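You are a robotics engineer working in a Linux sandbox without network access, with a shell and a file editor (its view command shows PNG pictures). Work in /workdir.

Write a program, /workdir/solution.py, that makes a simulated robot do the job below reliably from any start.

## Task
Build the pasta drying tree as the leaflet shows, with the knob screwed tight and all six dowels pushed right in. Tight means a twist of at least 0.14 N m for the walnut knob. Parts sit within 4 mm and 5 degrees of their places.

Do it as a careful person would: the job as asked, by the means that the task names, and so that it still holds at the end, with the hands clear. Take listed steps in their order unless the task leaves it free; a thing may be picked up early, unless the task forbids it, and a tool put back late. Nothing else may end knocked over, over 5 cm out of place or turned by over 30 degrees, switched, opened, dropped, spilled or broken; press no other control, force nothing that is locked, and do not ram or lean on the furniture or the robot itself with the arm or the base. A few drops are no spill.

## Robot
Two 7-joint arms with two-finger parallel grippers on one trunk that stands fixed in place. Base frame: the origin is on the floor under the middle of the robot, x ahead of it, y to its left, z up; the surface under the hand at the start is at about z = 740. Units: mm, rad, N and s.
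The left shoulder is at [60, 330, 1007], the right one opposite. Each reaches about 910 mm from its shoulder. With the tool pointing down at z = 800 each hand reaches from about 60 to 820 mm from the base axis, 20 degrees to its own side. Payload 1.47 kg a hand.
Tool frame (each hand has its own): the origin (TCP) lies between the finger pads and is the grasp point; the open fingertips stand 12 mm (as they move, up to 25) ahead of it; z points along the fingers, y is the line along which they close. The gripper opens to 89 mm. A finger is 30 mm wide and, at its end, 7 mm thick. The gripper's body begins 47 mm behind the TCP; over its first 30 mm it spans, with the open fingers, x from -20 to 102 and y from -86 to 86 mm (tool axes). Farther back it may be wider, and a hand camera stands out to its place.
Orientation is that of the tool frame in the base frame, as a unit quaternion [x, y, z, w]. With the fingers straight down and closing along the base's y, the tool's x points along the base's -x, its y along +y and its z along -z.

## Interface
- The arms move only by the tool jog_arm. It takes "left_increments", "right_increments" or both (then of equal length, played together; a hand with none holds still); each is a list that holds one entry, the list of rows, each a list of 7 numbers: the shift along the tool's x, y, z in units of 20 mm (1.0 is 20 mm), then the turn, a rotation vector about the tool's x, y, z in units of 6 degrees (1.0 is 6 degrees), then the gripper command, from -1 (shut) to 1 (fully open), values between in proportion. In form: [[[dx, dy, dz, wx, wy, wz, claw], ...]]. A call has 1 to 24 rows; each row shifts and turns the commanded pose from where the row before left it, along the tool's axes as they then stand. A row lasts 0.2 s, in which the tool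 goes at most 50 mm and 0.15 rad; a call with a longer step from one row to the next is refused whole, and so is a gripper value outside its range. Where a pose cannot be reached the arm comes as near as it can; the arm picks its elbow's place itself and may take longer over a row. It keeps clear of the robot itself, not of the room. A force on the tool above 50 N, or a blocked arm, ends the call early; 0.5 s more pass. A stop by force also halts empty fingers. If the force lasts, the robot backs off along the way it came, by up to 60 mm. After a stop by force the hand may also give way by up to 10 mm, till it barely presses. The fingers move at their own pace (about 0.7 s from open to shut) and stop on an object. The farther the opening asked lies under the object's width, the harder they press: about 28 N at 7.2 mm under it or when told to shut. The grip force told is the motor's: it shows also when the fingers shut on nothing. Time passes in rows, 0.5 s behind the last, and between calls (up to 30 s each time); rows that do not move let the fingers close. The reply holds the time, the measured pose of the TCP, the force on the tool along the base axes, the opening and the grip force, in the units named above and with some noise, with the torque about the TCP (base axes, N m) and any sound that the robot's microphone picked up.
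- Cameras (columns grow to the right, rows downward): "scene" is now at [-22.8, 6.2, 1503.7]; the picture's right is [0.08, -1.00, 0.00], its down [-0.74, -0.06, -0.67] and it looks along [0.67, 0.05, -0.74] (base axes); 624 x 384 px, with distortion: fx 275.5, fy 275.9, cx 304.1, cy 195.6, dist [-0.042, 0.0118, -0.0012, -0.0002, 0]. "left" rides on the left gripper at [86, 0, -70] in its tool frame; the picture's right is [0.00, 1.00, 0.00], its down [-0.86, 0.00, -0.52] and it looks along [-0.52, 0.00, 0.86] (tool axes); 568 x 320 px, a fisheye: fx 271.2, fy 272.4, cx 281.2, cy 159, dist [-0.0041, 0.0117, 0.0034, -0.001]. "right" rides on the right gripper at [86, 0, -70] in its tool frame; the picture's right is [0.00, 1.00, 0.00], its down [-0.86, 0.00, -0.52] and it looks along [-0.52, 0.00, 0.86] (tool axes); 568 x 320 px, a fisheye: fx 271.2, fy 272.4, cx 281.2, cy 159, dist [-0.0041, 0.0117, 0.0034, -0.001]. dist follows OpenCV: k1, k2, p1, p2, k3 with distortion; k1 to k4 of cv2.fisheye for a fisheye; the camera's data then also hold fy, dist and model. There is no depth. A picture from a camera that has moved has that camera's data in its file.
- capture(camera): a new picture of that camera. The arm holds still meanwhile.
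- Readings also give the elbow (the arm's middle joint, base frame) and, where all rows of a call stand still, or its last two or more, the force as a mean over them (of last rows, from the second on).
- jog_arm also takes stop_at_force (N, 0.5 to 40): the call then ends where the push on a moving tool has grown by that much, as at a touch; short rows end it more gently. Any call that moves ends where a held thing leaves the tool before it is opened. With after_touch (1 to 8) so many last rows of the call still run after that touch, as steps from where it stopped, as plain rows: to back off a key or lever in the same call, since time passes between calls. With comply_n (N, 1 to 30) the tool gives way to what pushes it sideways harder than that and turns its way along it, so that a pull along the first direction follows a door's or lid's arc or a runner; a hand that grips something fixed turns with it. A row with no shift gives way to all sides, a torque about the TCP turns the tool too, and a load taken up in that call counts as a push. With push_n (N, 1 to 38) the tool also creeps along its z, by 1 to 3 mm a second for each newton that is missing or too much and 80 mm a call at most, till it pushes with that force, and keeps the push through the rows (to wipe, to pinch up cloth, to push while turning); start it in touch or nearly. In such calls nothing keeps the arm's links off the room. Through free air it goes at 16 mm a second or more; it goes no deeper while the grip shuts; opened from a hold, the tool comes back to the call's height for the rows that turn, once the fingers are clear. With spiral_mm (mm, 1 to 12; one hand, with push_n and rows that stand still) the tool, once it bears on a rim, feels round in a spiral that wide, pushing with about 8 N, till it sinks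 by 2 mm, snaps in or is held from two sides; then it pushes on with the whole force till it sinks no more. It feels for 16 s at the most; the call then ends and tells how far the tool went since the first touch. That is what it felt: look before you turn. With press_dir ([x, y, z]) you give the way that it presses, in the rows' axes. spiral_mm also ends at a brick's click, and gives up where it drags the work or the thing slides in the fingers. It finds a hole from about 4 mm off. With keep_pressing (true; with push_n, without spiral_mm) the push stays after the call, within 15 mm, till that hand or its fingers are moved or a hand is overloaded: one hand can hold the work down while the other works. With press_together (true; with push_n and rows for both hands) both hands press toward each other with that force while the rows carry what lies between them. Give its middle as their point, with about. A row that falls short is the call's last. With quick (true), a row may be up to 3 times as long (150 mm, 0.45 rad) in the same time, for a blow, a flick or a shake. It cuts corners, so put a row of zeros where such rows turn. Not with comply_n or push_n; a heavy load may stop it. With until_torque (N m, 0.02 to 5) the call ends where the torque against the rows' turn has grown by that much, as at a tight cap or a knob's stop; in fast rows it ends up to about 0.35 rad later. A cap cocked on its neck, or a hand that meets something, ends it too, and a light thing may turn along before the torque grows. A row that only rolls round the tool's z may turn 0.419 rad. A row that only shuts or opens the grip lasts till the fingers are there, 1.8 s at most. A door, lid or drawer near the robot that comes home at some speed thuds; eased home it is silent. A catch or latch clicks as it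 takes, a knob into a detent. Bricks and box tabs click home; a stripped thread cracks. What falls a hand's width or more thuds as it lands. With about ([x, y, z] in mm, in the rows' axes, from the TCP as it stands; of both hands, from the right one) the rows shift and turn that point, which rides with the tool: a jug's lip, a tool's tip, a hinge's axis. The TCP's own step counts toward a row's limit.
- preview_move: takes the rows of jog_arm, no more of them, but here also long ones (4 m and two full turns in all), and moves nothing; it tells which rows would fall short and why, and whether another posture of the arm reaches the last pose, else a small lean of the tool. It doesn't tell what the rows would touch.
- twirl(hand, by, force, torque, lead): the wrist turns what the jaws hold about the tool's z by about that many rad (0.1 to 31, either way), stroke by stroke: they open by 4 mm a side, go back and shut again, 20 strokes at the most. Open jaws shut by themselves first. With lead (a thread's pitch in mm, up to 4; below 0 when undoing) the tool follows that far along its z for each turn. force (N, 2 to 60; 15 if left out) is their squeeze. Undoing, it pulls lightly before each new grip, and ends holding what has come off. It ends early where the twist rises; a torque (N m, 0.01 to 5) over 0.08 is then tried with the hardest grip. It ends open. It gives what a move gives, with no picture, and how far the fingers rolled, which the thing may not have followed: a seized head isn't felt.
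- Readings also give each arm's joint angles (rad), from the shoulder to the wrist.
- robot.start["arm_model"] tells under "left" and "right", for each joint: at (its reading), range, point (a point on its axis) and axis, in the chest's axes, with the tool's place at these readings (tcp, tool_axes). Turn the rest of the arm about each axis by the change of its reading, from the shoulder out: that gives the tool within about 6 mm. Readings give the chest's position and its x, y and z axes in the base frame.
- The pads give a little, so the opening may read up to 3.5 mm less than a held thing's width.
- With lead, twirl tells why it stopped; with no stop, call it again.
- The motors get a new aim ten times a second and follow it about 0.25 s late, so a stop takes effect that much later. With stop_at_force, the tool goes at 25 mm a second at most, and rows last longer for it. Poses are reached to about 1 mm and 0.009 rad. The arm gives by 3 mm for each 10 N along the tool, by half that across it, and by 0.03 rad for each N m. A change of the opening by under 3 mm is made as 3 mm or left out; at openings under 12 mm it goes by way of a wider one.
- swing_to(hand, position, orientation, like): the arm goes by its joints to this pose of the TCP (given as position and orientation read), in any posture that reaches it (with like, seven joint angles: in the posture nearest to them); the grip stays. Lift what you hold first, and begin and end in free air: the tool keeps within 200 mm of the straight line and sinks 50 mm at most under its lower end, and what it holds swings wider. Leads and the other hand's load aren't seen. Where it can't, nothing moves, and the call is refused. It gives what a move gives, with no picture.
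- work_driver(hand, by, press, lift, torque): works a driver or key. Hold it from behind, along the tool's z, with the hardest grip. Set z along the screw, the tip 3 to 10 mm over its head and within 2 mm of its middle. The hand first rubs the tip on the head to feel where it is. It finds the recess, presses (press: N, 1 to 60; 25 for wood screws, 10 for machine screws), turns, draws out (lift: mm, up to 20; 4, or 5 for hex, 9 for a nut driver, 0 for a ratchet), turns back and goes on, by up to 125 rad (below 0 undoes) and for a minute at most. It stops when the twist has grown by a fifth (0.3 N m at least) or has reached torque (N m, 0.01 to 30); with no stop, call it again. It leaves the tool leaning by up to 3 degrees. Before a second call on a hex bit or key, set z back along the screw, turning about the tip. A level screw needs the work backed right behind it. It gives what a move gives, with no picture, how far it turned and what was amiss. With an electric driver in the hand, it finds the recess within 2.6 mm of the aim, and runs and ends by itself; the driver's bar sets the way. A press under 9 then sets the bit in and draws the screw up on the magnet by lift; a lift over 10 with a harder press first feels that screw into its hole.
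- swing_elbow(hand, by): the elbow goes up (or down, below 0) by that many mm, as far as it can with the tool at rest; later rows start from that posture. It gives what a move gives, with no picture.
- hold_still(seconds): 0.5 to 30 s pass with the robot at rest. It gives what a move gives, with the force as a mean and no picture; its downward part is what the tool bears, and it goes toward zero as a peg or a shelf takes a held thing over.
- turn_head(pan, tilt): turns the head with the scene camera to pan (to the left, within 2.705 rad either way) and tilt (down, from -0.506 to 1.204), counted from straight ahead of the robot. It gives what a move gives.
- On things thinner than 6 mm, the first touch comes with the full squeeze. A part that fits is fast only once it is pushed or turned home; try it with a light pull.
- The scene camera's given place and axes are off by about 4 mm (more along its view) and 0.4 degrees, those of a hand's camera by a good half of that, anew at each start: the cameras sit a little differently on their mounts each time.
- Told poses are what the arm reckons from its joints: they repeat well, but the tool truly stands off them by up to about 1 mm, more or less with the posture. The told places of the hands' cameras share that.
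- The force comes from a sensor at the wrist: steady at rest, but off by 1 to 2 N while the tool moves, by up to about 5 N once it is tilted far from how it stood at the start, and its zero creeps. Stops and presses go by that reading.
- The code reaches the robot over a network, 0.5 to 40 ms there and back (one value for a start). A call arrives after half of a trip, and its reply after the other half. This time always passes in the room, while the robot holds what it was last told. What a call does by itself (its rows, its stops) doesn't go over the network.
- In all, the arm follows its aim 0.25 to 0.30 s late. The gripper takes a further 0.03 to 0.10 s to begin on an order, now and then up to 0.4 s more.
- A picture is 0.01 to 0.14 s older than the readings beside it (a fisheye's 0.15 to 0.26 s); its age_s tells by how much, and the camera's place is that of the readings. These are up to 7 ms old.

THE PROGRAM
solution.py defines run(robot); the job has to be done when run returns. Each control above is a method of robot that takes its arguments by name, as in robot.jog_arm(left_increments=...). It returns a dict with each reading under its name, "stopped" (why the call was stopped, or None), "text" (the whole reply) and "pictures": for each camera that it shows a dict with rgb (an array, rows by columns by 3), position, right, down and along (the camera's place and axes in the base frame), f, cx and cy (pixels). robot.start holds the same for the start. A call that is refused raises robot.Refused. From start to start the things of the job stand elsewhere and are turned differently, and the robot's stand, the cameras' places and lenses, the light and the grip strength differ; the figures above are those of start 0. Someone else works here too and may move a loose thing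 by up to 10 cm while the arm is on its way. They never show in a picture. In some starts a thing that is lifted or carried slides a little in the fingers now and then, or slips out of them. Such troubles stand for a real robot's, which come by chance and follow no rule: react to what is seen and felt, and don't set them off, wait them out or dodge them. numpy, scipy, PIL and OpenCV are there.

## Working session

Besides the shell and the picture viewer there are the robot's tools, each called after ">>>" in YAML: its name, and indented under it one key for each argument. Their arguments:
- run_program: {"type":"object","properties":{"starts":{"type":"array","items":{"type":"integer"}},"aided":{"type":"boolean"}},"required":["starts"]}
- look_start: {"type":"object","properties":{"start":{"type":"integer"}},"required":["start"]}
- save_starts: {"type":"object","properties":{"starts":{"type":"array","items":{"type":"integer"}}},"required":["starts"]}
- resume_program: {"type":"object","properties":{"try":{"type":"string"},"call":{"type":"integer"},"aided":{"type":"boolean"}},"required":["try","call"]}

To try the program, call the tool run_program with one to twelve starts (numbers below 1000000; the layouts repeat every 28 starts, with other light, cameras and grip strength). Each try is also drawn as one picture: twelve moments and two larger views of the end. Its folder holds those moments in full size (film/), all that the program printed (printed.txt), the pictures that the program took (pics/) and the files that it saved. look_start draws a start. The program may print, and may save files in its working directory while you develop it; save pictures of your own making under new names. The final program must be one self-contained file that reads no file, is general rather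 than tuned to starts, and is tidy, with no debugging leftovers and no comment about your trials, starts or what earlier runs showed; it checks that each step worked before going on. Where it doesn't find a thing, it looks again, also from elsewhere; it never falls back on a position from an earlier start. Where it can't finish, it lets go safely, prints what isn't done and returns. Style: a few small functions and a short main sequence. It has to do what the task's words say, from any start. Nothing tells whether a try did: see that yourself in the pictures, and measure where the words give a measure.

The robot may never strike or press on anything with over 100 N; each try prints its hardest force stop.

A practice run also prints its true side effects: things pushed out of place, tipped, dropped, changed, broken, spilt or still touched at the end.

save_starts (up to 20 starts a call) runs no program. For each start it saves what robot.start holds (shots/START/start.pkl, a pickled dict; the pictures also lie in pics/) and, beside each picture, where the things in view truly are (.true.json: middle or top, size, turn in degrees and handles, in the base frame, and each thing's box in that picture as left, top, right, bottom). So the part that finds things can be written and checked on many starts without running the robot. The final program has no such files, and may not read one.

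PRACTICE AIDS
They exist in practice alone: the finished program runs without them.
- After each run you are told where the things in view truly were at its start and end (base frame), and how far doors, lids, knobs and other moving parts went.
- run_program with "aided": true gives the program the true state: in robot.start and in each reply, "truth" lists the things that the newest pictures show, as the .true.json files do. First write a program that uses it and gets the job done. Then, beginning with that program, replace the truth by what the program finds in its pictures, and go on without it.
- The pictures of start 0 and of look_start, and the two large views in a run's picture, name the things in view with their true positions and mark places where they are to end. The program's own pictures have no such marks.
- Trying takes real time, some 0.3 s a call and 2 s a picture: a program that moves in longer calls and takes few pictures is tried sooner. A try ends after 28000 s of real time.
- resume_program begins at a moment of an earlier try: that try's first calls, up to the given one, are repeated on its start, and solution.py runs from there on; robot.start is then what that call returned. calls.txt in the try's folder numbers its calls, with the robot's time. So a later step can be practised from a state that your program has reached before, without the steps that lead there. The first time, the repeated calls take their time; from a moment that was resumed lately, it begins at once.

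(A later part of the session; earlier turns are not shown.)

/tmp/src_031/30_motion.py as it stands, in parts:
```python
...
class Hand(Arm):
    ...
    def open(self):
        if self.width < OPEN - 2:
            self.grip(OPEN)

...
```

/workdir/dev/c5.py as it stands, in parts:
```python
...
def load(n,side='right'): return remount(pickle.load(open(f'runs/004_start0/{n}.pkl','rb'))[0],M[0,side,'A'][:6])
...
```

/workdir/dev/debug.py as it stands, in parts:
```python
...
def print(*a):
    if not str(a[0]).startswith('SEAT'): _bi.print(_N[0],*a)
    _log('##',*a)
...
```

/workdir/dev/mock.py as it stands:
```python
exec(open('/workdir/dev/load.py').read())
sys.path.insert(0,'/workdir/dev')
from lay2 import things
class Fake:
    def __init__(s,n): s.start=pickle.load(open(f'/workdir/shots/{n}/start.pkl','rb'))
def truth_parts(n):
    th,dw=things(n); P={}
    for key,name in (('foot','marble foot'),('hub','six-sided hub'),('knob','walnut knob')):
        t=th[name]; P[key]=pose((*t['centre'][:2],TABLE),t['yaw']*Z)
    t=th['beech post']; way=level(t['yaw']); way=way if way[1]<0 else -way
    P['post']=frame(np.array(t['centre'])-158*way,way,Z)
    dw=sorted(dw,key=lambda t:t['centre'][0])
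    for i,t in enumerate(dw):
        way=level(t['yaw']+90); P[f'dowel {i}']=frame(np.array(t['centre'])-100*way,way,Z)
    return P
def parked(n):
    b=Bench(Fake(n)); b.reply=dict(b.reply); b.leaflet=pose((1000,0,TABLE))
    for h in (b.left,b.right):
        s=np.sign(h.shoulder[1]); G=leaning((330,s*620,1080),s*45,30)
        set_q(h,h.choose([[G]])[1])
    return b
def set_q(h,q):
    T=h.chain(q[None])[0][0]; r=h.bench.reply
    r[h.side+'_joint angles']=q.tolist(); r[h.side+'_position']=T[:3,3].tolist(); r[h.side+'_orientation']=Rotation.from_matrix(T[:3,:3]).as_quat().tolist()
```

```bash
cd /workdir && cat runs/032_start247/printed.txt | cut -c1-160; C=250 dev/lt 032_start247 50 140 | grep -v " FIT " | head -60
```

```text
17 [('hub', 4), ('knob', 3), ('dowel', 5), ('dowel', 4)]
75 Setback: the hub has slipped out of the fingers
94 Setback: not found: knob
110 Setback: not found: knob
133 Setback: the right hand cannot get there
158 Setback: the right hand cannot get there
183 Setback: the right hand cannot get there
202 Setback: not found: knob
224 Setback: the right hand cannot get there
243 Setback: not found: knob
265 Setback: the right hand cannot get there
276 Not done: hub, knob, dowels
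50    truth right foot [638, -68, 772] 80/0; post [639, -67, 984] -41/0; hub [799, -289, 758] 104/0; knob [808, -101, 758] 39/0
51 t63/1.6 jog_arm r go<hold_over<push_on  [626.9 -57.1 911.7] F [ 0.9 -0.6 -1. ] M [0.03, 0.07, -0.01] w 30.1  
52 t73/11.0 jog_arm r press<push_on {'push_n': 20, 'press_dir': [-0.97, -0.01, 0.26], 'spiral_mm': 4} [624.4 -57.8 865.6] F [ 0.3 -1.5  0.1] M [-0.1, 0.03, 0.05] w 30.1 STOP stopped in row 10 (right hand): it sank and bears again, or is held from two
53 t74/1.4 hold_still r push_on  [624.4 -58.  865.6] F [ 0.8 -0.8  0.2] M [-0.03, 0.07, -0.02] w 30.1  
53 ## SEAT post [-0.8  0.5 -2.3] [-0.7  0.9  1.1]
54 t75/1.3 jog_arm r grip<let_go<push_on  [624.4 -58.  865.6] F [ 1.  -0.5  0.1] M [0.0, 0.04, -0.01] w 51.5  
55 t77/1.6 jog_arm r go<let_go<push_on  [578.7 -22.3 922.5] F [ 1.1 -0.6 -0.1] M [-0.01, 0.02, -0.02] w 51.5  
55 == STEP 2 push_on cpu6 pic10 hub
56 t79/1.2 jog_arm r grip<open<pick_up<take<push_on  [578.7 -22.4 922.6] F [ 0.9 -0.5 -0.2] M [-0.03, 0.0, -0.01] w 88.7  
65    truth right foot [637, -68, 772] 81/0; post [637, -68, 922] -39/0; hub [799, -289, 758] 104/0; knob [808, -101, 758] 39/0
68    truth right foot [637, -68, 772] 81/0; post [637, -67, 922] -39/1; hub [799, -289, 758] 104/0; knob [808, -101, 758] 39/0
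69 t95/1.2 jog_arm r grip<pick_up<take<push_on  [ 768.  -256.   848.2] F [ 0.  -0.1  0.5] M [0.02, 0.04, 0.04] w 88.7  
70 t96/1.4 jog_arm r go<pick_up<take<push_on  [ 786.9 -274.5  801.5] F [ 0.5 -0.5  0.2] M [0.02, 0.05, 0.02] w 88.7  
71 t99/2.1 jog_arm r go<pick_up<take<push_on {'stop_at_force': 7} [ 799.5 -288.6  768.2] F [ 0.4 -0.6  0.1] M [0.03, 0.04, 0.05] w 88.7  
72    truth right foot [637, -68, 772] 81/0; post [637, -68, 922] -39/0; hub [799, -289, 758] 104/0; knob [808, -101, 758] 39/0
73 t100/1.8 jog_arm r grip<pick_up<take<push_on  [ 799.5 -288.5  768.3] F [-0.1 -0.4  0.1] M [-0.03, 0.02, 0.05] w 80.0  
74 t102/2.6 jog_arm r go<pick_up<take<push_on  [ 799.4 -288.9  838.6] F [ 0.6 -0.2 -1.2] M [-0.01, 0.05, -0.01] w 80.0  
75 t104/1.5 swing_to r swing<travel<hold_over<push_on  [ 794.  -245.   962.9] F [ 0.5 -0.8  0.1] M [0.04, 0.06, 0.06] w 16.1 STOP stopped (right hand): the held thing left the tool; the commanded pose is now the measured one heard: thud | stopped (ri
75 ## Setback: the hub has slipped out of the fingers
76 t105/1.0 jog_arm l grip<let_go<free_hands  [ 329.8  619.8 1079.8] F [-1.2  1.5  0. ] M [-0.19, -0.16, -0.14] w 88.7  
77 t107/1.3 jog_arm l go<let_go<free_hands  [ 309.3  598.2 1174. ] F [-1.2  1.4 -0.2] M [-0.17, -0.17, -0.12] w 88.7  
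78 t109/1.1 jog_arm r grip<let_go<free_hands  [ 794.5 -244.7  963.5] F [ 0.8 -0.3  0.6] M [0.03, 0.13, -0.01] w 22.0  
79 t111/1.5 jog_arm r go<let_go<free_hands  [ 756.  -216.4 1041.6] F [ 0.3 -0.4  0.2] M [0.01, 0.04, 0.04] w 22.0  
87 t121/0.6 turn_head r survey {'pan': 0, 'tilt': 0.85} [ 331.1 -620.2 1080.1] F [ 0.3 -0.4  0.4] M [0.03, 0.06, 0.02] w 22.0  
88 ## SEAT sighting foot 0.93 [627.5 -60.  740. ] 0.0
88 ## SEAT sighting rest 0.9 [655. 250. 740.] 82.0
88 ## SEAT sighting hub 0.64 [ 900.  -197.5  740. ] 0.0
88 ## SEAT sighting knob 0.42 [ 875. -185.  740.] 0.0
89 t124/1.5 turn_head r survey {'pan': 0.25, 'tilt': 0.75} [ 331.1 -620.2 1080. ] F [ 0.  -0.3  0.1] M [0.01, 0.01, 0.03] w 22.0  
90 ## SEAT sighting knob 0.39 [ 872.5 -212.5  740. ] 0.0
91 t125/0.8 turn_head r survey {'pan': -0.25, 'tilt': 0.95} [ 331.1 -620.2 1080.1] F [0.5 0.  0. ] M [-0.03, 0.06, 0.0] w 22.0  
92 ## SEAT sighting knob 0.37 [ 877.5 -185.   740. ] 0.0
93 t126/0.7 turn_head r survey {'pan': 0, 'tilt': 0.85} [ 331.1 -620.2 1080. ] F [ 0.1 -0.3  0. ] M [0.01, 0.02, 0.03] w 22.0  
94 ## SEAT sighting knob 0.34 [ 872.5 -185.   740. ] 0.0
94 ## Setback: not found: knob
95 t128/0.9 jog_arm l grip<let_go<free_hands  [ 330.  620. 1080.] F [-1.2  1.7  0.2] M [-0.23, -0.15, -0.15] w 88.7  
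96 t130/1.3 jog_arm l go<let_go<free_hands  [ 308.6  598.4 1174.5] F [-1.3  1.5  0.4] M [-0.23, -0.16, -0.14] w 88.7  
97 t132/1.4 jog_arm r grip<let_go<free_hands  [ 330.3 -620.  1080.2] F [ 0.5 -0.3  0.4] M [0.03, 0.08, 0.0] w 44.0  
98 t134/1.2 jog_arm r go<let_go<free_hands  [ 308.9 -598.5 1174.3] F [ 0.2 -0.4  0.4] M [0.05, 0.05, 0.03] w 44.0  
103 t139/0.6 turn_head r survey {'pan': 0, 'tilt': 0.85} [ 330.2 -620.6 1080.1] F [0.6 0.  0.6] M [0.0, 0.11, 0.0] w 44.0  
104 ## SEAT sighting foot 0.93 [627.5 -60.  740. ] 0.0
104 ## SEAT sighting rest 0.92 [655. 250. 740.] 82.0
104 ## SEAT sighting hub 0.6 [ 902.5 -197.5  740. ] 0.0
104 ## SEAT sighting knob 0.39 [ 872.5 -187.5  740. ] 0.0
105 t142/1.6 turn_head r survey {'pan': 0.25, 'tilt': 0.75} [ 330.2 -620.6 1080.1] F [0.5 0.3 0.9] M [-0.03, 0.12, -0.02] w 44.0  
106 ## SEAT sighting knob 0.39 [ 870.  -187.5  740. ] 0.0
107 t143/0.9 turn_head r survey {'pan': -0.25, 'tilt': 0.95} [ 330.2 -620.6 1080.1] F [0.5 0.  0.4] M [-0.01, 0.09, 0.0] w 44.0  
108 ## SEAT sighting knob 0.39 [ 877.5 -185.   740. ] 0.0
109 t145/0.7 turn_head r survey {'pan': 0, 'tilt': 0.85} [ 330.2 -620.6 1080.1] F [ 0.4 -0.1  0.7] M [0.02, 0.09, 0.01] w 44.0  
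110 ## SEAT sighting knob 0.33 [422.5 472.5 740. ] 0.0
110 ## Setback: not found: knob
111 t146/0.9 jog_arm l grip<let_go<free_hands  [ 329.7  620.1 1079.9] F [-1.1  1.5  0.4] M [-0.23, -0.13, -0.13] w 88.7  
112 t148/1.3 jog_arm l go<let_go<free_hands  [ 309.   598.3 1174.4] F [-1.1  1.6  0.3] M [-0.24, -0.15, -0.14] w 88.7  
113 t149/0.9 jog_arm r grip<let_go<free_hands  [ 330.2 -620.5 1080. ] F [ 0.5 -0.2  0.5] M [0.02, 0.1, 0.01] w 66.0  
114 t151/1.2 jog_arm r go<let_go<free_hands  [ 308.5 -598.8 1174.4] F [ 0.5 -0.2  0.5] M [0.02, 0.09, 0.01] w 66.0  
119 t157/0.6 turn_head r survey {'pan': 0, 'tilt': 0.85} [ 329.8 -619.7 1079.9] F [ 0.3 -0.2  0.5] M [0.02, 0.06, 0.02] w 66.0  
120 ## SEAT sighting foot 0.93 [627.5 -60.  740. ] 0.0
120 ## SEAT sighting rest 0.89 [655. 250. 740.] 82.0
120 ## SEAT sighting hub 0.62 [ 900.  -197.5  740. ] 0.0
120 ## SEAT sighting knob 0.36 [ 870. -195.  740.] 0.0
```

View /workdir/runs/032_start247/film.png

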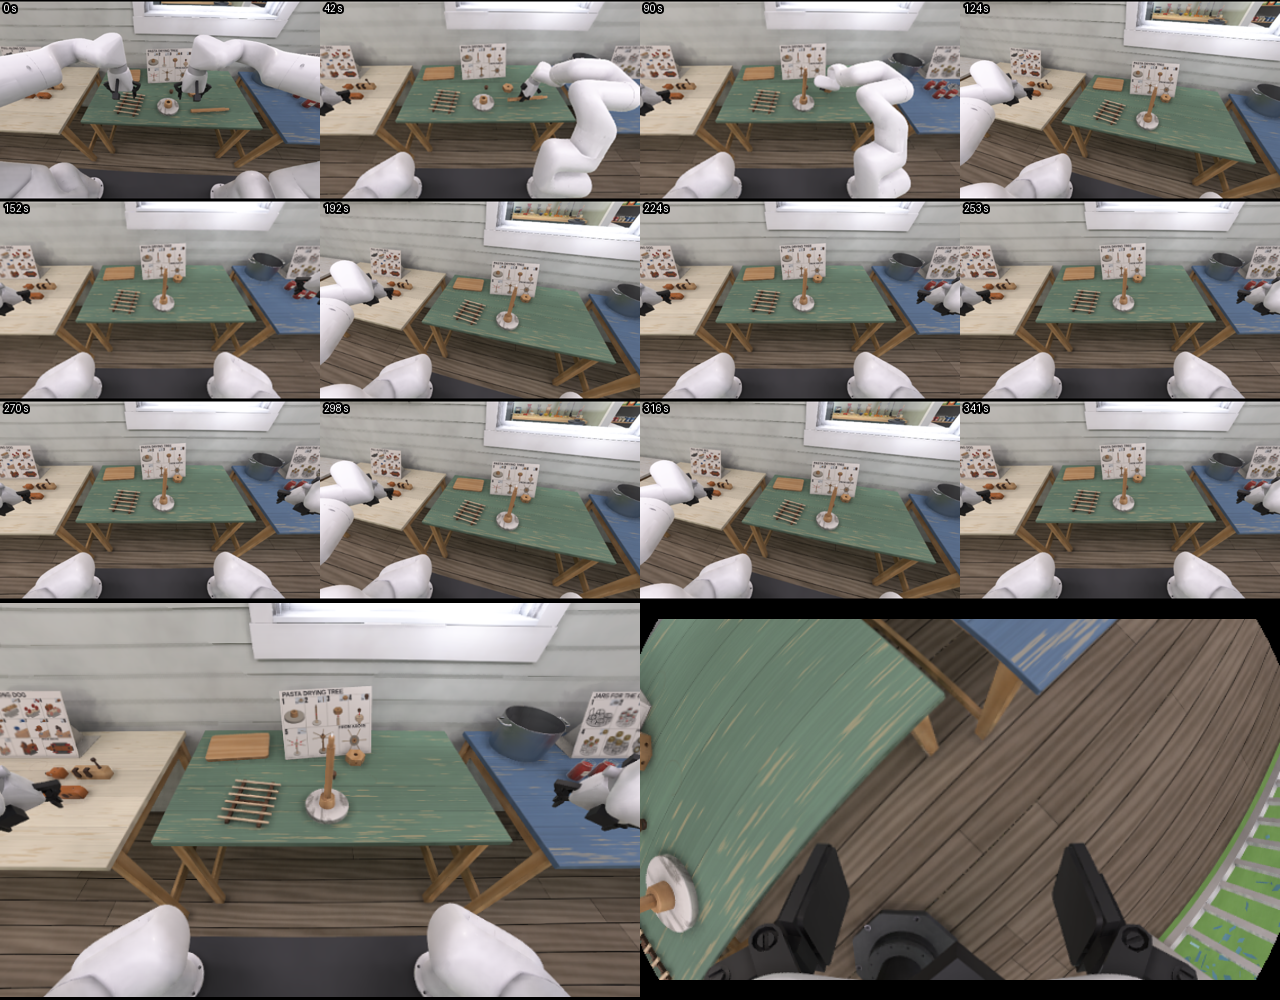

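```bash
cd /workdir && for s in 231 236 226 251 244; do echo == $s; cat runs/032_start$s/printed.txt | cut -c1-120 | head -24; done; grep "truth" runs/032_start231/log.txt | sed -e 's/; rest .*//' -e 's/foot.*hub \[[^;]*;//' | cut -c1-330 | awk 'NR>24' | uniq -f3 | head -40
```

```text
== 231
16 [('post', 3), ('hub', 4), ('knob', 3), ('dowel', 3), ('dowel', 8)]
35 INJECTED DROP post [486. -61. 834.]
35 Setback: the post has slipped out of the fingers
102 INJECTED DROP hub [576.  80. 925.]
102 Setback: the hub has slipped out of the fingers
165 INJECTED DROP knob [ 603. -365.  824.]
165 Setback: the knob has slipped out of the fingers
273 Setback: the dowel has slipped out of the fingers
338 INJECTED DROP dowel [643. 331. 851.]
338 Setback: the dowel has slipped out of the fingers
407 INJECTED DROP dowel [592. 249. 954.]
407 Setback: the dowel has slipped out of the fingers
533 Setback: the dowel is not in its hole
625 Setback: the dowel does not stay in place
727 Setback: the dowel does not stay in place
823 Setback: the dowel does not stay in place
920 Setback: the dowel does not stay in place
1014 Setback: the dowel does not stay in place
1111 Setback: the dowel does not stay in place
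1125 Not done: dowel 1
== 236
16 [('post', 8), ('hub', 8), ('knob', 3), ('dowel', 8), ('dowel', 3)]
38 INJECTED DROP post [ 560. -368.  886.]
38 Setback: the post has slipped out of the fingers
103 Setback: the post does not stay in place
165 Setback: the post does not stay in place
227 Setback: the post does not stay in place
290 Setback: the post does not stay in place
354 Setback: the post does not stay in place
418 Setback: the post does not stay in place
482 Setback: the post does not stay in place
546 Setback: the post does not stay in place
610 Setback: the post does not stay in place
620 Not done: post, hub, knob, dowels
== 226
17 [('hub', 6), ('knob', 2), ('dowel', 4), ('dowel', 4)]
82 INJECTED DROP hub [ 633. -185. 1019.]
82 Setback: the hub has slipped out of the fingers
100 Setback: the hub is not where it was
117 Setback: the hub is not where it was
134 Setback: the hub is not where it was
151 Setback: the hub is not where it was
168 Setback: the hub is not where it was
185 Setback: the hub is not where it was
202 Setback: the hub is not where it was
219 Setback: the hub is not where it was
236 Setback: the hub is not where it was
247 Not done: hub, knob, dowels
== 251
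15 [('hub', 6), ('knob', 3), ('dowel', 3), ('dowel', 4)]
31 Setback: the post has slipped out of the fingers
98 INJECTED DROP hub [ 636.   77. 1228.]
98 Setback: the hub has slipped out of the fingers
123 Setback: the hub is not where it was
149 Setback: the hub is not where it was
175 Setback: the hub is not where it was
201 Setback: the hub is not where it was
227 Setback: the hub is not where it was
253 Setback: the hub is not where it was
279 Setback: the hub is not where it was
305 Setback: the hub is not where it was
331 Setback: the hub is not where it was
343 Not done: hub, knob, dowels
== 244
16 [('post', 4), ('hub', 6), ('knob', 4), ('dowel', 4), ('dowel', 3)]
34 INJECTED DROP post [ 535. -337. 1016.]
34 Setback: the post has slipped out of the fingers
117 INJECTED DROP hub [ 593. -400. 1066.]
117 Setback: the hub has slipped out of the fingers
196 INJECTED DROP knob [ 731. -566.  822.]
196 Setback: the knob has slipped out of the fingers
313 INJECTED DROP dowel [530.  84. 954.]
313 Setback: the dowel has slipped out of the fingers
371 INJECTED DROP dowel [572. 120. 900.]
371 Setback: the dowel has slipped out of the fingers
511 The drying tree is built.
219    truth right  dowel [568, 425, 757] -30/90; dowel [603, 405, 757] -30/90; dowel [638, 385, 757] -30/90; dowel [673, 365, 757] 150/90; dowel [707, 346, 757] -30/90; dowel [742, 326, 757] -30/90; knob [502, -221, 1134] 108/0
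221    truth right  dowel [568, 425, 757] -30/90; dowel [603, 405, 757] -30/90; dowel [638, 385, 757] -30/90; dowel [673, 365, 757] 150/90; dowel [707, 346, 757] -30/90; dowel [742, 326, 757] -30/90; knob [536, -172, 1119] 111/0
244    truth right  dowel [568, 425, 757] -30/90; dowel [603, 405, 757] -30/90; dowel [638, 385, 757] -30/90; dowel [673, 365, 757] 150/90; dowel [707, 346, 757] -30/90; dowel [742, 326, 757] -30/90; knob [537, -171, 1088] 111/0
256    truth right  dowel [568, 425, 757] -30/90; dowel [603, 405, 757] -30/90; dowel [638, 385, 757] -30/90; dowel [673, 365, 757] 150/90; dowel [707, 346, 757] -30/90; dowel [742, 326, 757] -30/90; knob [537, -172, 1088] 97/0
270    truth left  dowel [568, 425, 757] -30/90; dowel [603, 405, 757] -30/90; dowel [638, 385, 757] -30/90; dowel [673, 365, 757] 150/90; dowel [707, 346, 757] -30/90; dowel [742, 326, 757] -30/90; knob [537, -171, 1088] 96/0
289    truth scene  dowel [602, 370, 757] -30/90; dowel [603, 405, 757] -30/90; dowel [639, 385, 757] 150/90; dowel [673, 365, 757] 150/90; dowel [707, 346, 757] -30/90; dowel [742, 326, 757] -30/90; knob [537, -172, 1088] 97/0
305    truth left  dowel [602, 370, 757] -30/90; dowel [603, 405, 757] -30/90; dowel [639, 385, 757] 150/90; dowel [673, 365, 757] 150/90; dowel [707, 346, 757] -30/90; dowel [742, 326, 757] -30/90; knob [537, -171, 1088] 97/0
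314    truth right  dowel [602, 370, 757] -30/90; dowel [603, 405, 757] -30/90; dowel [639, 385, 757] 150/90; dowel [673, 365, 757] 150/90; dowel [707, 346, 757] -30/90; dowel [742, 326, 757] -30/90; knob [537, -172, 1088] 97/0
355    truth scene  dowel [603, 369, 757] -29/90; dowel [604, 405, 757] -30/90; dowel [639, 385, 757] 150/90; dowel [643, 359, 757] -30/90; dowel [707, 346, 757] -30/90; dowel [742, 326, 757] -30/90; knob [537, -172, 1088] 97/0
393    truth left  dowel [603, 369, 757] -29/90; dowel [604, 405, 757] -30/90; dowel [639, 385, 757] 150/90; dowel [643, 359, 757] -30/90; dowel [707, 346, 757] -30/90; dowel [742, 326, 757] -30/90; knob [536, -172, 1088] 97/0
421    truth scene  dowel [602, 370, 757] -29/90; dowel [603, 406, 757] -30/90; dowel [637, 386, 757] 150/90; dowel [642, 360, 757] -30/90; dowel [498, 239, 745] -81/90; dowel [742, 326, 757] -30/90; knob [537, -172, 1088] 97/0
436    truth left  dowel [602, 370, 757] -29/90; dowel [603, 406, 757] -30/90; dowel [637, 386, 757] 150/90; dowel [642, 360, 757] -30/90; dowel [498, 239, 745] -81/90; dowel [742, 326, 757] -30/90; knob [537, -171, 1088] 97/0
443    truth right  dowel [602, 370, 757] -29/90; dowel [603, 406, 757] -30/90; dowel [637, 386, 757] 150/90; dowel [642, 360, 757] -30/90; dowel [498, 239, 745] -81/90; dowel [742, 326, 757] -30/90; knob [537, -172, 1088] 97/0
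479    truth left  dowel [602, 370, 757] -29/90; dowel [603, 406, 757] -30/90; dowel [637, 386, 757] 150/90; dowel [642, 360, 757] -30/90; dowel [498, 239, 745] -81/90; dowel [506, 13, 1077] 157/82; knob [537, -172, 1088] 97/0
481    truth left  dowel [602, 370, 757] -29/90; dowel [603, 406, 757] -30/90; dowel [637, 386, 757] 150/90; dowel [642, 360, 757] -30/90; dowel [498, 239, 745] -81/90; dowel [511, -15, 1072] 155/81; knob [537, -172, 1088] 97/0
484    truth left  dowel [602, 370, 757] -29/90; dowel [603, 406, 757] -30/90; dowel [637, 386, 757] 150/90; dowel [642, 360, 757] -30/90; dowel [498, 239, 745] -81/90; dowel [512, -29, 1070] 158/82; knob [537, -172, 1088] 97/0
524    truth right  dowel [602, 370, 757] -29/90; dowel [603, 406, 757] -30/90; dowel [637, 386, 757] 150/90; dowel [642, 360, 757] -30/90; dowel [498, 239, 745] -81/90; dowel [511, -33, 760] -134/99; knob [537, -172, 1088] 97/0
597    truth left  dowel [603, 370, 757] -29/90; dowel [603, 406, 757] -30/90; dowel [638, 386, 757] 150/90; dowel [642, 360, 757] -30/90; dowel [498, 239, 745] -81/90; dowel [511, -33, 760] -134/99; knob [537, -172, 1088] 97/0
605    truth left  dowel [603, 370, 757] -29/90; dowel [603, 406, 757] -30/90; dowel [638, 386, 757] 150/90; dowel [643, 360, 757] -30/90; dowel [498, 239, 745] -81/90; dowel [511, -33, 760] -134/99; knob [537, -172, 1088] 97/0
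613    truth left  dowel [603, 371, 757] -29/90; dowel [603, 407, 757] -30/90; dowel [638, 387, 757] 150/90; dowel [643, 361, 757] -30/90; dowel [498, 239, 745] -81/90; dowel [511, -33, 760] -134/99; knob [537, -172, 1088] 97/0
641    truth scene  dowel [603, 372, 757] -29/90; dowel [603, 407, 757] -30/90; dowel [638, 387, 757] 150/90; dowel [643, 361, 757] -30/90; dowel [498, 239, 745] -81/90; dowel [511, -33, 760] -134/99; knob [537, -172, 1088] 97/0
685    truth left  dowel [604, 371, 757] -29/90; dowel [604, 407, 757] -30/90; dowel [639, 387, 757] 150/90; dowel [644, 361, 757] -30/90; dowel [498, 239, 745] -81/90; dowel [511, -33, 760] -134/99; knob [537, -172, 1088] 97/0
693    truth left  dowel [606, 372, 757] -29/90; dowel [606, 408, 757] -30/90; dowel [639, 388, 757] -30/90; dowel [645, 362, 757] -30/90; dowel [498, 239, 745] -81/90; dowel [511, -33, 760] -134/99; knob [536, -172, 1088] 97/0
701    truth left  dowel [606, 373, 757] -29/90; dowel [606, 408, 757] -30/90; dowel [639, 389, 757] -30/90; dowel [645, 362, 757] -30/90; dowel [498, 239, 745] -81/90; dowel [511, -33, 760] -134/99; knob [537, -172, 1088] 97/0
715    truth left  dowel [607, 373, 757] -29/90; dowel [607, 409, 757] -30/90; dowel [640, 389, 757] -30/90; dowel [646, 363, 757] -30/90; dowel [498, 239, 745] -81/90; dowel [511, -33, 760] -134/99; knob [537, -172, 1088] 97/0
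723    truth left  dowel [610, 375, 757] -30/90; dowel [610, 411, 757] -31/90; dowel [643, 391, 757] -31/90; dowel [649, 364, 757] -31/90; dowel [498, 239, 745] -81/90; dowel [511, -33, 760] -134/99; knob [537, -172, 1088] 97/0
743    truth scene  dowel [611, 376, 757] -30/90; dowel [612, 412, 757] -31/90; dowel [645, 392, 757] -31/90; dowel [650, 365, 757] -31/90; dowel [498, 239, 745] -81/90; dowel [511, -33, 760] -134/99; knob [537, -172, 1088] 97/0
760    truth left  dowel [611, 376, 757] -30/90; dowel [612, 412, 757] -31/90; dowel [645, 392, 757] -31/90; dowel [650, 365, 757] -31/90; dowel [498, 239, 745] -81/90; dowel [511, -33, 760] -134/99; knob [537, -172, 1088] 96/0
779    truth left  dowel [611, 376, 757] -30/90; dowel [612, 412, 757] -31/90; dowel [645, 392, 757] -31/90; dowel [650, 365, 757] -31/90; dowel [498, 239, 745] -81/90; dowel [511, -33, 760] -134/99; knob [536, -173, 1088] 96/0
803    truth left  dowel [611, 377, 757] -30/90; dowel [612, 412, 757] -31/90; dowel [645, 392, 757] -31/90; dowel [650, 365, 757] -31/90; dowel [498, 239, 745] -81/90; dowel [511, -33, 760] -134/99; knob [536, -173, 1088] 96/0
811    truth left  dowel [612, 378, 757] -30/90; dowel [612, 412, 757] -31/90; dowel [645, 392, 757] -31/90; dowel [651, 366, 757] -31/90; dowel [498, 239, 745] -81/90; dowel [511, -33, 760] -134/99; knob [536, -173, 1088] 96/0
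819    truth left  dowel [613, 379, 757] -30/90; dowel [612, 413, 757] -31/90; dowel [645, 393, 757] -31/90; dowel [651, 366, 757] -31/90; dowel [498, 239, 745] -81/90; dowel [511, -33, 760] -134/99; knob [536, -173, 1088] 96/0
841    truth scene  dowel [613, 379, 757] -30/90; dowel [613, 413, 757] -31/90; dowel [646, 393, 757] -31/90; dowel [651, 366, 757] -31/90; dowel [498, 239, 745] -81/90; dowel [511, -33, 760] -134/99; knob [537, -172, 1088] 96/0
884    truth left  dowel [613, 380, 757] -30/90; dowel [613, 413, 757] -31/90; dowel [646, 393, 757] -31/90; dowel [651, 367, 757] -31/90; dowel [498, 239, 745] -81/90; dowel [511, -33, 760] -134/99; knob [537, -172, 1088] 96/0
892    truth left  dowel [614, 381, 757] -30/90; dowel [613, 414, 757] -31/90; dowel [646, 394, 757] -31/90; dowel [652, 367, 757] -32/90; dowel [498, 239, 745] -81/90; dowel [511, -33, 760] -134/99; knob [537, -172, 1088] 96/0
900    truth left  dowel [614, 382, 757] -30/90; dowel [613, 414, 757] -31/90; dowel [646, 394, 757] -31/90; dowel [652, 367, 757] -32/90; dowel [498, 239, 745] -81/90; dowel [511, -33, 760] -134/99; knob [537, -172, 1088] 96/0
908    truth left  dowel [614, 382, 757] -30/90; dowel [614, 415, 757] -31/90; dowel [646, 394, 757] -31/90; dowel [652, 367, 757] -32/90; dowel [498, 239, 745] -81/90; dowel [511, -33, 760] -134/99; knob [537, -172, 1088] 96/0
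916    truth left  dowel [615, 383, 757] -31/90; dowel [614, 415, 757] -31/90; dowel [647, 395, 757] -31/90; dowel [652, 368, 757] -32/90; dowel [498, 239, 745] -81/90; dowel [511, -33, 760] -134/99; knob [537, -172, 1088] 96/0
936    truth scene  dowel [616, 384, 757] -31/90; dowel [614, 415, 757] -31/90; dowel [647, 395, 757] -31/90; dowel [652, 368, 757] -32/90; dowel [498, 239, 745] -81/90; dowel [511, -33, 760] -134/99; knob [537, -172, 1088] 96/0
986    truth left  dowel [616, 385, 757] -31/90; dowel [615, 416, 757] -31/90; dowel [648, 395, 757] -31/90; dowel [653, 369, 757] -32/90; dowel [498, 239, 745] -81/90; dowel [511, -33, 760] -134/99; knob [537, -172, 1088] 96/0
```

```bash
cd /workdir && C=230 dev/lt 032_start231 476 533 | grep -v " FIT " | sed -e 's/foot.*hub/hub/' | cut -c1-220 | head -70
```

```text
479    truth left hub [537, -172, 1052] 99/180; dowel [498, 239, 745] -81/90; dowel [506, 13, 1077] 157/82; knob [537, -172, 1088] 97/0
480 t851/3.6 jog_arm l go<start_dowel<fit_dowel<fit_dowel {'stop_at_force': 5} [ 506.3   11.6 1091.9] F [-0.5  0.5  0. ] M [-0.02, -0.02, 0.07] w 10.1  
481    truth left hub [537, -172, 1052] 99/180; dowel [498, 239, 745] -81/90; dowel [511, -15, 1072] 155/81; knob [537, -172, 1088] 97/0
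482    truth right hub [537, -172, 1052] 99/180; dowel [498, 239, 745] -81/90; dowel [511, -15, 1072] 155/81; knob [537, -172, 1088] 97/0
483 t853/2.7 jog_arm l go<start_dowel<fit_dowel<fit_dowel {'stop_at_force': 5} [ 507.6   -2.1 1089.3] F [-0.6  0.7  0.1] M [-0.02, -0.04, 0.08] w 10.1  
484    truth left hub [537, -172, 1052] 99/180; dowel [498, 239, 745] -81/90; dowel [512, -29, 1070] 158/82; knob [537, -172, 1088] 97/0
485    truth right hub [537, -172, 1052] 99/180; dowel [498, 239, 745] -81/90; dowel [512, -29, 1070] 158/82; knob [537, -172, 1088] 97/0
486 t856/4.9 jog_arm l go<start_dowel<fit_dowel<fit_dowel {'stop_at_force': 4} [ 509.    -5.3 1088.3] F [-0.4  0.4  0. ] M [0.0, -0.01, 0.07] w 10.1  
487 t857/2.1 jog_arm l go<start_dowel<fit_dowel<fit_dowel {'stop_at_force': 4} [ 510.9   -9.2 1087.7] F [-0.4  0.9 -0.2] M [0.02, 0.01, 0.05] w 10.1 STOP stopped in row 2 (left hand): the force on the tool changed by as 
488 t875/36.6 jog_arm l press<start_dowel<fit_dowel<fit_dowel {'push_n': 8, 'press_dir': [0.57, -0.01, 0.82], 'spiral_mm': 3} [ 512.8  -19.2 1088.8] F [-0.5  1.7  0.1] M [0.03, -0.01, 0.05] w 9.4 STOP stopped in row 10 (
489 t878/4.9 jog_arm l press<start_dowel<fit_dowel<fit_dowel {'push_n': 1, 'press_dir': [0.58, -0.01, 0.82]} [ 512.9  -19.4 1088.9] F [-0.5  1.1  0.1] M [0.04, 0.0, 0.05] w 9.4  
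489 ## SEAT started 6.4
489 ## SEAT 0.0 0.0 [0. 0. 0.] [0. 0. 0.] 80.1
490 ## SEAT 0.4 5.4 [-0.8 -0.2  0.2] [0.8 0.  0.1] 80.1
491 ## SEAT 0.7 11.7 [-1.7 -0.3  0.2] [ 0.4 -0.3  0.1] 80.1
492 ## SEAT 0.7 16.4 [-1.9 -0.4  0.2] [ 0.2 -0.2  0. ] 80.1
493 ## SEAT 0.7 22.6 [-2.3 -0.3 -0.3] [ 0.1 -0.3  0. ] 80.1
494 ## SEAT 4.6 19.6 [-0.7  0.1 -1.3] [-0.2  1.8  0.1] 80.1
495 ## SEAT 5.4 24.4 [-1.7 -0.1 -1.1] [-0.3  0.9  0.1] 80.1
496 ## SEAT 6.0 26.7 [-1. -0. -1.] [0.5 0.7 0.3] 80.1
497 ## SEAT 6.6 27.7 [-0.9  0.  -1.1] [-0.8  0.1 -0.2] 80.1
498 ## SEAT 6.8 27.7 [-0.1  0.1 -0.9] [0.1 0.7 0. ] 80.1
499 ## SEAT 7.7 27.8 [-0.2  0.1 -0.9] [0.4 0.6 0. ] 80.1
500 ## SEAT 8.9 28.0 [-0.1  0.1 -0.8] [-0.2  1.   0. ] 80.1
501 ## SEAT 10.3 27.8 [-0.3  0.  -0.7] [-0.3  1.   0. ] 80.1
502 ## SEAT 10.6 27.2 [ 0.5  0.2 -1. ] [0.2 0.9 0.1] 80.1
503 ## SEAT 12.1 27.5 [ 0.3  0.2 -1.2] [0.  0.7 0.1] 80.1
504 ## SEAT 13.3 27.5 [ 0.3  0.3 -1.5] [-0.1  1.7  0.3] 80.1
505 ## SEAT 14.7 27.2 [ 0.   0.2 -1.7] [-0.7  1.1  0.1] 80.1
506 ## SEAT 15.4 27.0 [ 0.3  0.2 -0.8] [-0.4  1.5  0.1] 80.1
507 ## SEAT 17.1 27.7 [-0.1  0.1 -0.9] [-0.2  1.3  0.1] 80.1
508 ## SEAT 17.7 27.3 [ 0.2  0.1 -0.1] [-0.2  0.8  0.1] 80.1
509 ## SEAT 19.2 27.6 [ 0.3  0.2 -1. ] [0.5 1.2 0.3] 80.1
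510 ## SEAT 20.6 26.9 [ 0.6  0.3 -1.5] [0.  1.2 0.3] 80.1
511 ## SEAT 21.9 27.9 [ 0.1  0.2 -1.5] [-0.5  0.6  0.1] 80.1
511 ## SEAT 21.9 27.9 [ 0.1  0.2 -1.5] [-0.5  0.6  0.1] 80.1
512 ## SEAT 21.0 13.9 [ 1.9  0.6 -2.2] [-1.6  0.9  0.3] 80.1
513 ## SEAT 20.4 4.4 [ 3.   0.8 -2.1] [-1.1  1.9  0.2] 80.1
514 ## SEAT 20.7 1.0 [ 3.   0.8 -2. ] [-0.5  1.4  0.3] 80.1
516 t905/2.2 jog_arm l grip<let_go<start_dowel<fit_dowel<fit_dowel  [ 513.3  -44.1 1087.4] F [-0.4  0.3  0. ] M [0.0, -0.01, 0.07] w 31.8  heard: thud, thud
517 t907/2.9 jog_arm l go<let_go<start_dowel<fit_dowel<fit_dowel  [ 507.9    0.2 1170.3] F [-0.3  0.1  0. ] M [0.01, -0.01, 0.06] w 31.8  
518 t908/1.4 jog_arm r grip<release_hub<start_dowel<fit_dowel<fit_dowel  [ 539.1 -176.6 1076.2] F [-0.2  0.3 -0.2] M [-0.04, -0.06, 0.0] w 88.9  
519 t910/1.0 jog_arm r go<release_hub<start_dowel<fit_dowel<fit_dowel  [ 538.9 -176.6 1125.9] F [-0.2  0.4 -0.1] M [-0.06, -0.06, 0.0] w 88.9  
524    truth right hub [537, -172, 1052] 99/180; dowel [498, 239, 745] -81/90; dowel [511, -33, 760] -134/99; knob [537, -172, 1088] 97/0
525 t917/1.7 jog_arm r go<hold_hub<push_home<fit_dowel<fit_dowel {'stop_at_force': 6} [ 536.4 -172.  1085.8] F [-0.3  0.1 -0.2] M [-0.01, -0.07, 0.0] w 88.9  
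526 t919/0.9 jog_arm r go<hold_hub<push_home<fit_dowel<fit_dowel {'stop_at_force': 6} [ 536.4 -172.  1075.8] F [-0.2  0.1  0. ] M [-0.01, -0.07, 0.0] w 88.9  
527 t920/2.3 jog_arm r grip<hold_hub<push_home<fit_dowel<fit_dowel  [ 536.3 -172.  1075.8] F [-0.2  0.  -0.1] M [0.0, -0.08, 0.0] w 80.1  
528 t922/2.8 jog_arm l grip<open<see_dowel<push_home<fit_dowel  [ 507.9   -0.  1170.1] F [-0.2  0.1  0. ] M [0.01, 0.0, 0.05] w 88.9  
531    truth left hub [537, -172, 1052] 99/180; dowel [498, 239, 745] -81/90; dowel [511, -33, 760] -134/99; knob [537, -172, 1088] 97/0
531 ## SEAT seen 4.6 [-2.9  3.   0. ] 0.18
532 t926/2.2 jog_arm r grip<release_hub<push_home<fit_dowel<fit_dowel  [ 536.3 -172.  1075.9] F [-0.3  0.2  0. ] M [-0.03, -0.07, 0.0] w 88.9  
533 t928/1.1 jog_arm r go<release_hub<push_home<fit_dowel<fit_dowel  [ 536.4 -171.9 1125.3] F [-0.4  0.2  0. ] M [-0.01, -0.09, 0.0] w 88.9  
533 ## Setback: the dowel is not in its hole
```

```bash
cd /workdir && grep "truth" runs/032_start236/log.txt | sed -e 's/; dowel.*; knob/; knob/' -e 's/; board.*//' | cut -c1-200 | sed -n '3,12p'; grep "truth" runs/032_start226/log.txt | grep -o "hub \[[^;]*;" | uniq; grep "truth" runs/032_start251/log.txt | sed -e 's/; dowel.*; knob/; knob/' -e 's/; board.*//' | cut -c1-200 | tail -2; grep "SEAT sighting hub" runs/032_start2{26,51,29,41}/log.txt | awk 'NR%4==2' | head -20; grep -h "" runs/032_start244/log.txt | grep truth | tail -1 | cut -c1-500; grep truth runs/032_start244/log.txt | sed -e 's/dowel \[[0-9]*, [-0-9]*, 757\] [^;]*; //g' -e 's/foot.*hub/hub/' | awk '$1>290' | cut -c1-150 | head
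```

```text
24    truth right foot [581, -96, 772] -84/0; post [487, -430, 753] 77/90; hub [723, -420, 758] 137/0; knob [649, -524, 758] -122/0
28    truth right foot [581, -96, 772] -84/0; post [487, -430, 753] 77/90; hub [723, -420, 758] 137/0; knob [649, -524, 758] -122/0
50    truth scene foot [581, -96, 772] -84/0; post [624, -380, 778] -103/81; hub [723, -420, 758] 137/0; knob [649, -524, 758] -122/0
56    truth right foot [581, -96, 772] -84/0; post [624, -380, 778] -103/81; hub [723, -420, 758] 137/0; knob [649, -524, 758] -122/0
59    truth right foot [581, -96, 772] -84/0; post [624, -380, 778] -103/81; hub [723, -420, 758] 137/0; knob [649, -524, 758] -122/0
63    truth right foot [581, -96, 772] -84/0; post [624, -380, 778] -103/81; hub [723, -420, 758] 137/0; knob [649, -524, 758] -122/0
68    truth right foot [581, -96, 772] -84/0; post [624, -380, 778] -103/81; hub [723, -420, 758] 137/0; knob [649, -524, 758] -122/0
73    truth right foot [581, -96, 772] -84/0; post [624, -380, 778] -103/81; hub [723, -420, 758] 137/0; knob [649, -524, 758] -122/0
78    truth right foot [581, -96, 772] -84/0; post [624, -380, 778] -103/81; hub [723, -420, 758] 137/0; knob [649, -524, 758] -122/0
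83    truth right foot [581, -96, 772] -84/0; post [624, -380, 778] -103/81; hub [723, -420, 758] 137/0; knob [649, -524, 758] -122/0
hub [760, -340, 758] 20/0;
hub [834, -330, 758] 19/0;
hub [663, -177, 780] 119/90;
321    truth scene foot [658, 36, 772] -50/0; post [657, 36, 922] 130/0; hub [615, 130, 774] 136/24; knob [694, -339, 758] 163/0
331    truth left foot [658, 36, 772] -50/0; post [657, 36, 922] 130/0; hub [615, 130, 774] 136/24; knob [694, -339, 758] 163/0; rest [690, 336, 748] -73/0
runs/032_start226/log.txt:94 ## SEAT sighting hub 0.58 [ 705.  -187.5  740. ] 0.0
runs/032_start226/log.txt:163 ## SEAT sighting hub 0.58 [ 705.  -187.5  740. ] 0.0
runs/032_start226/log.txt:231 ## SEAT sighting hub 0.57 [ 702.5 -187.5  740. ] 0.0
runs/032_start251/log.txt:113 ## SEAT sighting hub 0.52 [625. 140. 740.] 0.0
runs/032_start251/log.txt:165 ## SEAT sighting hub 0.53 [625. 140. 740.] 0.0
runs/032_start251/log.txt:217 ## SEAT sighting hub 0.53 [625. 140. 740.] 0.0
runs/032_start251/log.txt:269 ## SEAT sighting hub 0.52 [625. 140. 740.] 0.0
runs/032_start251/log.txt:321 ## SEAT sighting hub 0.54 [625. 140. 740.] 0.0
runs/032_start229/log.txt:125 ## SEAT sighting hub 0.48 [1027.5  565.   740. ] 0.0
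runs/032_start229/log.txt:143 ## SEAT sighting hub 0.5 [1015.   562.5  740. ] 0.0
runs/032_start229/log.txt:171 ## SEAT sighting hub 0.49 [1020.   562.5  740. ] 0.0
runs/032_start229/log.txt:189 ## SEAT sighting hub 0.48 [915. 335. 740.] 0.0
runs/032_start229/log.txt:207 ## SEAT sighting hub 0.5 [1015.   562.5  740. ] 0.0
runs/032_start229/log.txt:235 ## SEAT sighting hub 0.49 [1020.   562.5  740. ] 0.0
runs/032_start229/log.txt:253 ## SEAT sighting hub 0.49 [1027.5  565.   740. ] 0.0
runs/032_start241/log.txt:93 ## SEAT sighting hub 0.49 [925. 500. 740.] 0.0
runs/032_start241/log.txt:111 ## SEAT sighting hub 0.49 [925.  502.5 740. ] 0.0
runs/032_start241/log.txt:139 ## SEAT sighting hub 0.49 [942.5 287.5 740. ] 0.0
runs/032_start241/log.txt:157 ## SEAT sighting hub 0.48 [925. 500. 740.] 0.0
runs/032_start241/log.txt:175 ## SEAT sighting hub 0.49 [925. 505. 740.] 0.0
476    truth left foot [550, -194, 772] 108/0; post [550, -194, 922] -132/0; hub [550, -194, 1052] -71/0; dowel [575, 95, 761] -7/88; dowel [623, 133, 757] 1/90; dowel [511, -88, 1064] -179/98; dowel [703, 135, 757] 1/90; dowel [743, 137, 757] 1/90; knob [550, -194, 1088] 41/0
300    truth left hub [550, -194, 1052] -70/0; knob [550, -194, 1088] 42/0; rest [643, 135, 748] -89/0; board [930, 305, 748] -85/0
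303    truth left hub [550, -194, 1052] -70/0; knob [550, -194, 1088] 42/0; rest [643, 135, 748] -89/0; board [930, 305, 748] -85/0
307    truth left hub [550, -194, 1052] -70/0; knob [550, -194, 1088] 42/0; rest [643, 135, 748] -89/0; board [930, 305, 748] -85/0
328    truth scene hub [550, -194, 1052] -70/0; dowel [286, 74, 5] -174/90; knob [550, -195, 1088] 42/0
334    truth right hub [550, -194, 1052] -70/0; dowel [286, 74, 5] -174/90; knob [550, -195, 1088] 42/0
344    truth left hub [550, -195, 1052] -70/0; knob [550, -195, 1088] 42/0
351    truth right hub [550, -195, 1052] -70/0; knob [550, -195, 1088] 42/0
359    truth left hub [550, -195, 1052] -70/0; knob [550, -194, 1088] 42/0; rest [643, 135, 748] -89/0; board [930, 305, 748] -85/0
362    truth left hub [550, -195, 1052] -70/0; knob [550, -194, 1088] 42/0; rest [643, 135, 748] -89/0; board [930, 305, 748] -85/0
366    truth left hub [550, -195, 1052] -70/0; knob [550, -194, 1088] 42/0; rest [643, 135, 748] -89/0; board [930, 305, 748] -85/0
```

```bash
cd /workdir && cat dev/t24.py | head -40; cat dev/show.py; cat dev/t19.py | head -50; cp -r src /tmp/src_032; python - <<'E'
import pickle
for s in (226,251,236):
    L=pickle.load(open(f'runs/032_start{s}/fits.pkl','rb'))
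    calls={}
    for i,f in enumerate(L):
        calls.setdefault((f['call'],f['name'],f['where'][:20]),[]).append((i,f['share']))
    print(s,[(k[0],k[1],v[0][0],len(v),round(max(x for _,x in v),2)) for k,v in calls.items()][:24])
print(L[-1]['truth'][1])
E
```

```text
# offline: see_dowel's fits on logged views, also for the wrong (empty) place
exec(open('/workdir/dev/show.py').read().split("if __name__")[0])
res=[]
for r in sorted(glob.glob('/workdir/runs/031*/fits.pkl')+glob.glob('/workdir/runs/027_start140/fits.pkl')):
    L=pickle.load(open(r,'rb')); done=set()
    for i,l in enumerate(L):
        if l['where'].startswith('see_dowel') and l['call'] not in done:
            done.add(l['call']); vs=views_of(l); mouth=l['about']
            guesses = [mouth @ pose(turn=(skew, droop, 0)) @ pose(-depth * Z)
               for depth, droop in ((HOLE_DEPTH, 1), (19, 2), (12, 3), (6, 3), (6, 8)) for skew in (0, 3, -3)]
            T, share = max((fit_part("dowel", guess, vs, mouth, (0.3, 0.3, 10, 3, 1, 0.1), "any") for guess in guesses),key=lambda result: result[1])
            old=max((m for m in L[i:i+3]),key=lambda m:m['share'])
            hub=[t for t in l['truth'] if 'hub' in t['name']][0]['centre']
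            ds=[np.array(t['centre']) for t in l['truth'] if 'birch' in t['name'] and t['centre'][2]>1000]
            d=min(ds,key=lambda c:np.linalg.norm(c-middle('dowel',T))) if ds else None
            true=26-(apart(d,hub)-113.3) if d is not None and np.linalg.norm(d-middle('dowel',T))<30 else np.nan
            row=(-(inv(mouth)@T)[2,3],share,-(inv(mouth)@old['T'])[2,3],old['share'],true)
            res.append(row)
            if not abs(row[0]-true)<1.5 or share<0.7: print(r.split('/')[-2],l['call'],np.round(row,2),turn_of(inv(mouth)@T))
res=np.array(res); ok=np.isfinite(res[:,4]); print(len(res),np.std((res[:,0]-res[:,4])[ok]),np.mean((res[:,0]-res[:,4])[ok]),np.std((res[:,2]-res[:,4])[ok]))
exec(open('/workdir/dev/load.py').read())
def views_of(l):
    out=[]
    for lens,cam,clear in l['views']:
        v=View(lens,cam); v.clear=np.unpackbits(clear).reshape(v.clear.shape); out.append(v)
    return out
if __name__=='__main__':
    L=pickle.load(open(f'/workdir/runs/{sys.argv[1]}/fits.pkl','rb')); ims=[]
    for i in map(int,sys.argv[3:]):
        for v in views_of(L[i]):
            im=draw(v,[(kind_of(L[i]['name']),L[i]['T'])],float(sys.argv[2]))
            cv2.putText(im,f"{i} {L[i]['where'][:40]} {L[i]['share']:.2f}",(8,18),0,0.5,(0,255,255)); ims.append(im)
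    grid(ims,max(1,int(3.2/float(sys.argv[2]))))
# offline: whole-job planning for each layout with the mock (true poses)
exec(open('/workdir/dev/mock.py').read())
def sim(n):
    b=parked(n); P=truth_parts(n); out=[]
    view=View(b.robot.start['pictures']['scene'])
    b.table,b.size=pose((700,0,TABLE)),np.array([330,700])
    b.parts={k:v for k,v in P.items() if 'dowel' not in k}
    d=[middle('dowel',v) for k,v in P.items() if 'dowel' in k]
    b.parts['rest']=frame((*np.mean(d,0)[:2],TABLE),Z,P['dowel 0'][:3,2])
    h=b.right
    for name in ('post','hub','knob'):
        w=approaches(b,name); c=h.choose(**w)
        if c is None: out.append(name+':NOPICK'); G=w['plans'][0][1]
        else: G=w['plans'][c[0]][1]; out.append(f"{name}:{c[0]}")
        h.load=name; h.grasp=inv(G)@b.parts[name]; b.reply['right_gripper_width']={'post':30,'hub':80,'knob':33}[name]
        if name=='knob':
            set_q(h,h.choose([[leaning((560,-470,800),0,0)]])[1])
            way=np.array([570,-190,TABLE])-b.parts['foot'][:3,3]
            for hand in ([b.right] if apart(b.parts['foot'][:3,3],b.left.shoulder)>870 else [])+[b.left]:
                post=b.parts['post']; way=np.array([570,-190,TABLE])-b.parts['foot'][:3,3]
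                if np.linalg.norm(way)<25: continue
                ld=h.load
                if hand is b.right: way=unit(way)*100; h.load=None
                ends=[(post@G,moved(post,way)@pose(turn=turn*Z)@G) for turn in (0,20,-20,40,-40) for G in (leaning(70*Z,t,72) for t in range(30,390,60))]
                ok=[hand.choose([[a@pose(-90*Z),a,e,e@pose(-90*Z)]],spare=b.built,width=89) is not None for a,e in ends]
                out.append(f'slide {hand.side[0]} {sum(ok)}'); b.move('post',moved(post,way)); h.load=ld
            set_q(b.left,b.left.choose([[leaning((330,620,1080),45,30)]])[1])
        below,height,depth,viewpoint=SEATS[name]
        tool=lambda seat,up:b.parts[below]@pose(up*Z)@seat@inv(h.grasp)
        seats=[pose(height*Z,turn*Z) for turn in range(0,360,30 if name=='knob' else 60)]*2; ok=0
        for i,seat in enumerate(seats):
            T=tool(seat,0); aside=np.multiply(viewpoint,(1,1 if i<len(seats)/2 else -1,1))
            ok+=h.choose([[moved(T,carry(frame((0,0,0),Z,T[:3,0]+T[:3,2]),aside)),tool(seat,depth+20),T]],spare=b.built) is not None
        out.append(f'seat {ok}')
        b.build(name,b.parts[below]@seats[0]); h.load=None; b.reply['right_gripper_width']=89
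    return out
for n in (map(int,sys.argv[1:]) if sys.argv[1:] else range(28)): print(n,*sim(n),flush=True)
226 [(22, 'post', 0, 1, np.float64(1.0)), (25, 'post', 1, 1, np.float64(1.0)), (29, 'post', 2, 1, np.float64(1.0)), (39, 'post', 3, 4, np.float64(0.99)), (39, 'foot', 7, 1, np.float64(0.97)), (43, 'post', 8, 4, np.float64(1.0)), (43, 'foot', 12, 1, np.float64(1.0)), (46, 'post', 13, 4, np.float64(0.98)), (59, 'hub', 17, 1, np.float64(1.0)), (66, 'hub', 18, 3, np.float64(1.0)), (69, 'hub', 21, 1, np.float64(0.99)), (74, 'hub', 22, 1, np.float64(0.99)), (100, 'hub', 23, 110, np.float64(0.21)), (117, 'hub', 133, 110, np.float64(0.23)), (134, 'hub', 243, 110, np.float64(0.2)), (151, 'hub', 353, 110, np.float64(0.23)), (168, 'hub', 463, 110, np.float64(0.21)), (185, 'hub', 573, 110, np.float64(0.18)), (202, 'hub', 683, 110, np.float64(0.23)), (219, 'hub', 793, 110, np.float64(0.16)), (236, 'hub', 903, 110, np.float64(0.19))]
251 [(21, 'post', 0, 1, np.float64(1.0)), (24, 'post', 1, 1, np.float64(1.0)), (29, 'post', 2, 1, np.float64(1.0)), (51, 'post', 3, 1, np.float64(1.0)), (54, 'post', 4, 1, np.float64(0.99)), (58, 'post', 5, 1, np.float64(0.99)), (69, 'post', 6, 4, np.float64(0.98)), (69, 'foot', 10, 1, np.float64(1.0)), (72, 'post', 11, 4, np.float64(0.94)), (85, 'hub', 15, 1, np.float64(0.99)), (90, 'hub', 16, 1, np.float64(0.95)), (123, 'hub', 17, 110, np.float64(0.24)), (149, 'hub', 127, 110, np.float64(0.23)), (175, 'hub', 237, 110, np.float64(0.25)), (201, 'hub', 347, 110, np.float64(0.24)), (227, 'hub', 457, 110, np.float64(0.24)), (253, 'hub', 567, 110, np.float64(0.28)), (279, 'hub', 677, 110, np.float64(0.25)), (305, 'hub', 787, 110, np.float64(0.27)), (331, 'hub', 897, 110, np.float64(0.24))]
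236 [(21, 'post', 0, 1, np.float64(1.0)), (24, 'post', 1, 1, np.float64(0.99)), (28, 'post', 2, 1, np.float64(1.0)), (56, 'post', 3, 42, np.float64(0.64)), (59, 'post', 45, 42, np.float64(0.7)), (63, 'post', 87, 42, np.float64(0.47)), (68, 'post', 129, 42, np.float64(0.74)), (73, 'post', 171, 42, np.float64(0.44)), (78, 'post', 213, 42, np.float64(0.74)), (83, 'post', 255, 42, np.float64(0.45)), (88, 'post', 297, 42, np.float64(0.72)), (93, 'post', 339, 42, np.float64(0.43)), (98, 'post', 381, 42, np.float64(0.72)), (102, 'post', 423, 42, np.float64(0.45)), (121, 'post', 465, 42, np.float64(0.64)), (124, 'post', 507, 42, np.float64(0.71)), (128, 'post', 549, 42, np.float64(0.44)), (133, 'post', 591, 42, np.float64(0.72)), (137, 'post', 633, 42, np.float64(0.44)), (142, 'post', 675, 42, np.float64(0.7)), (146, 'post', 717, 42, np.float64(0.44)), (151, 'post', 759, 42, np.float64(0.73)), (155, 'post', 801, 42, np.float64(0.44)), (160, 'post', 843, 42, np.float64(0.73))]
{'name': 'beech post', 'centre': [624.0, -380.0, 778.0], 'size': [26.0, 30.0, 316.0], 'yaw': -103.0, 'tilt': 81, 'foot_top_z': [734.0, 822.0]}
```

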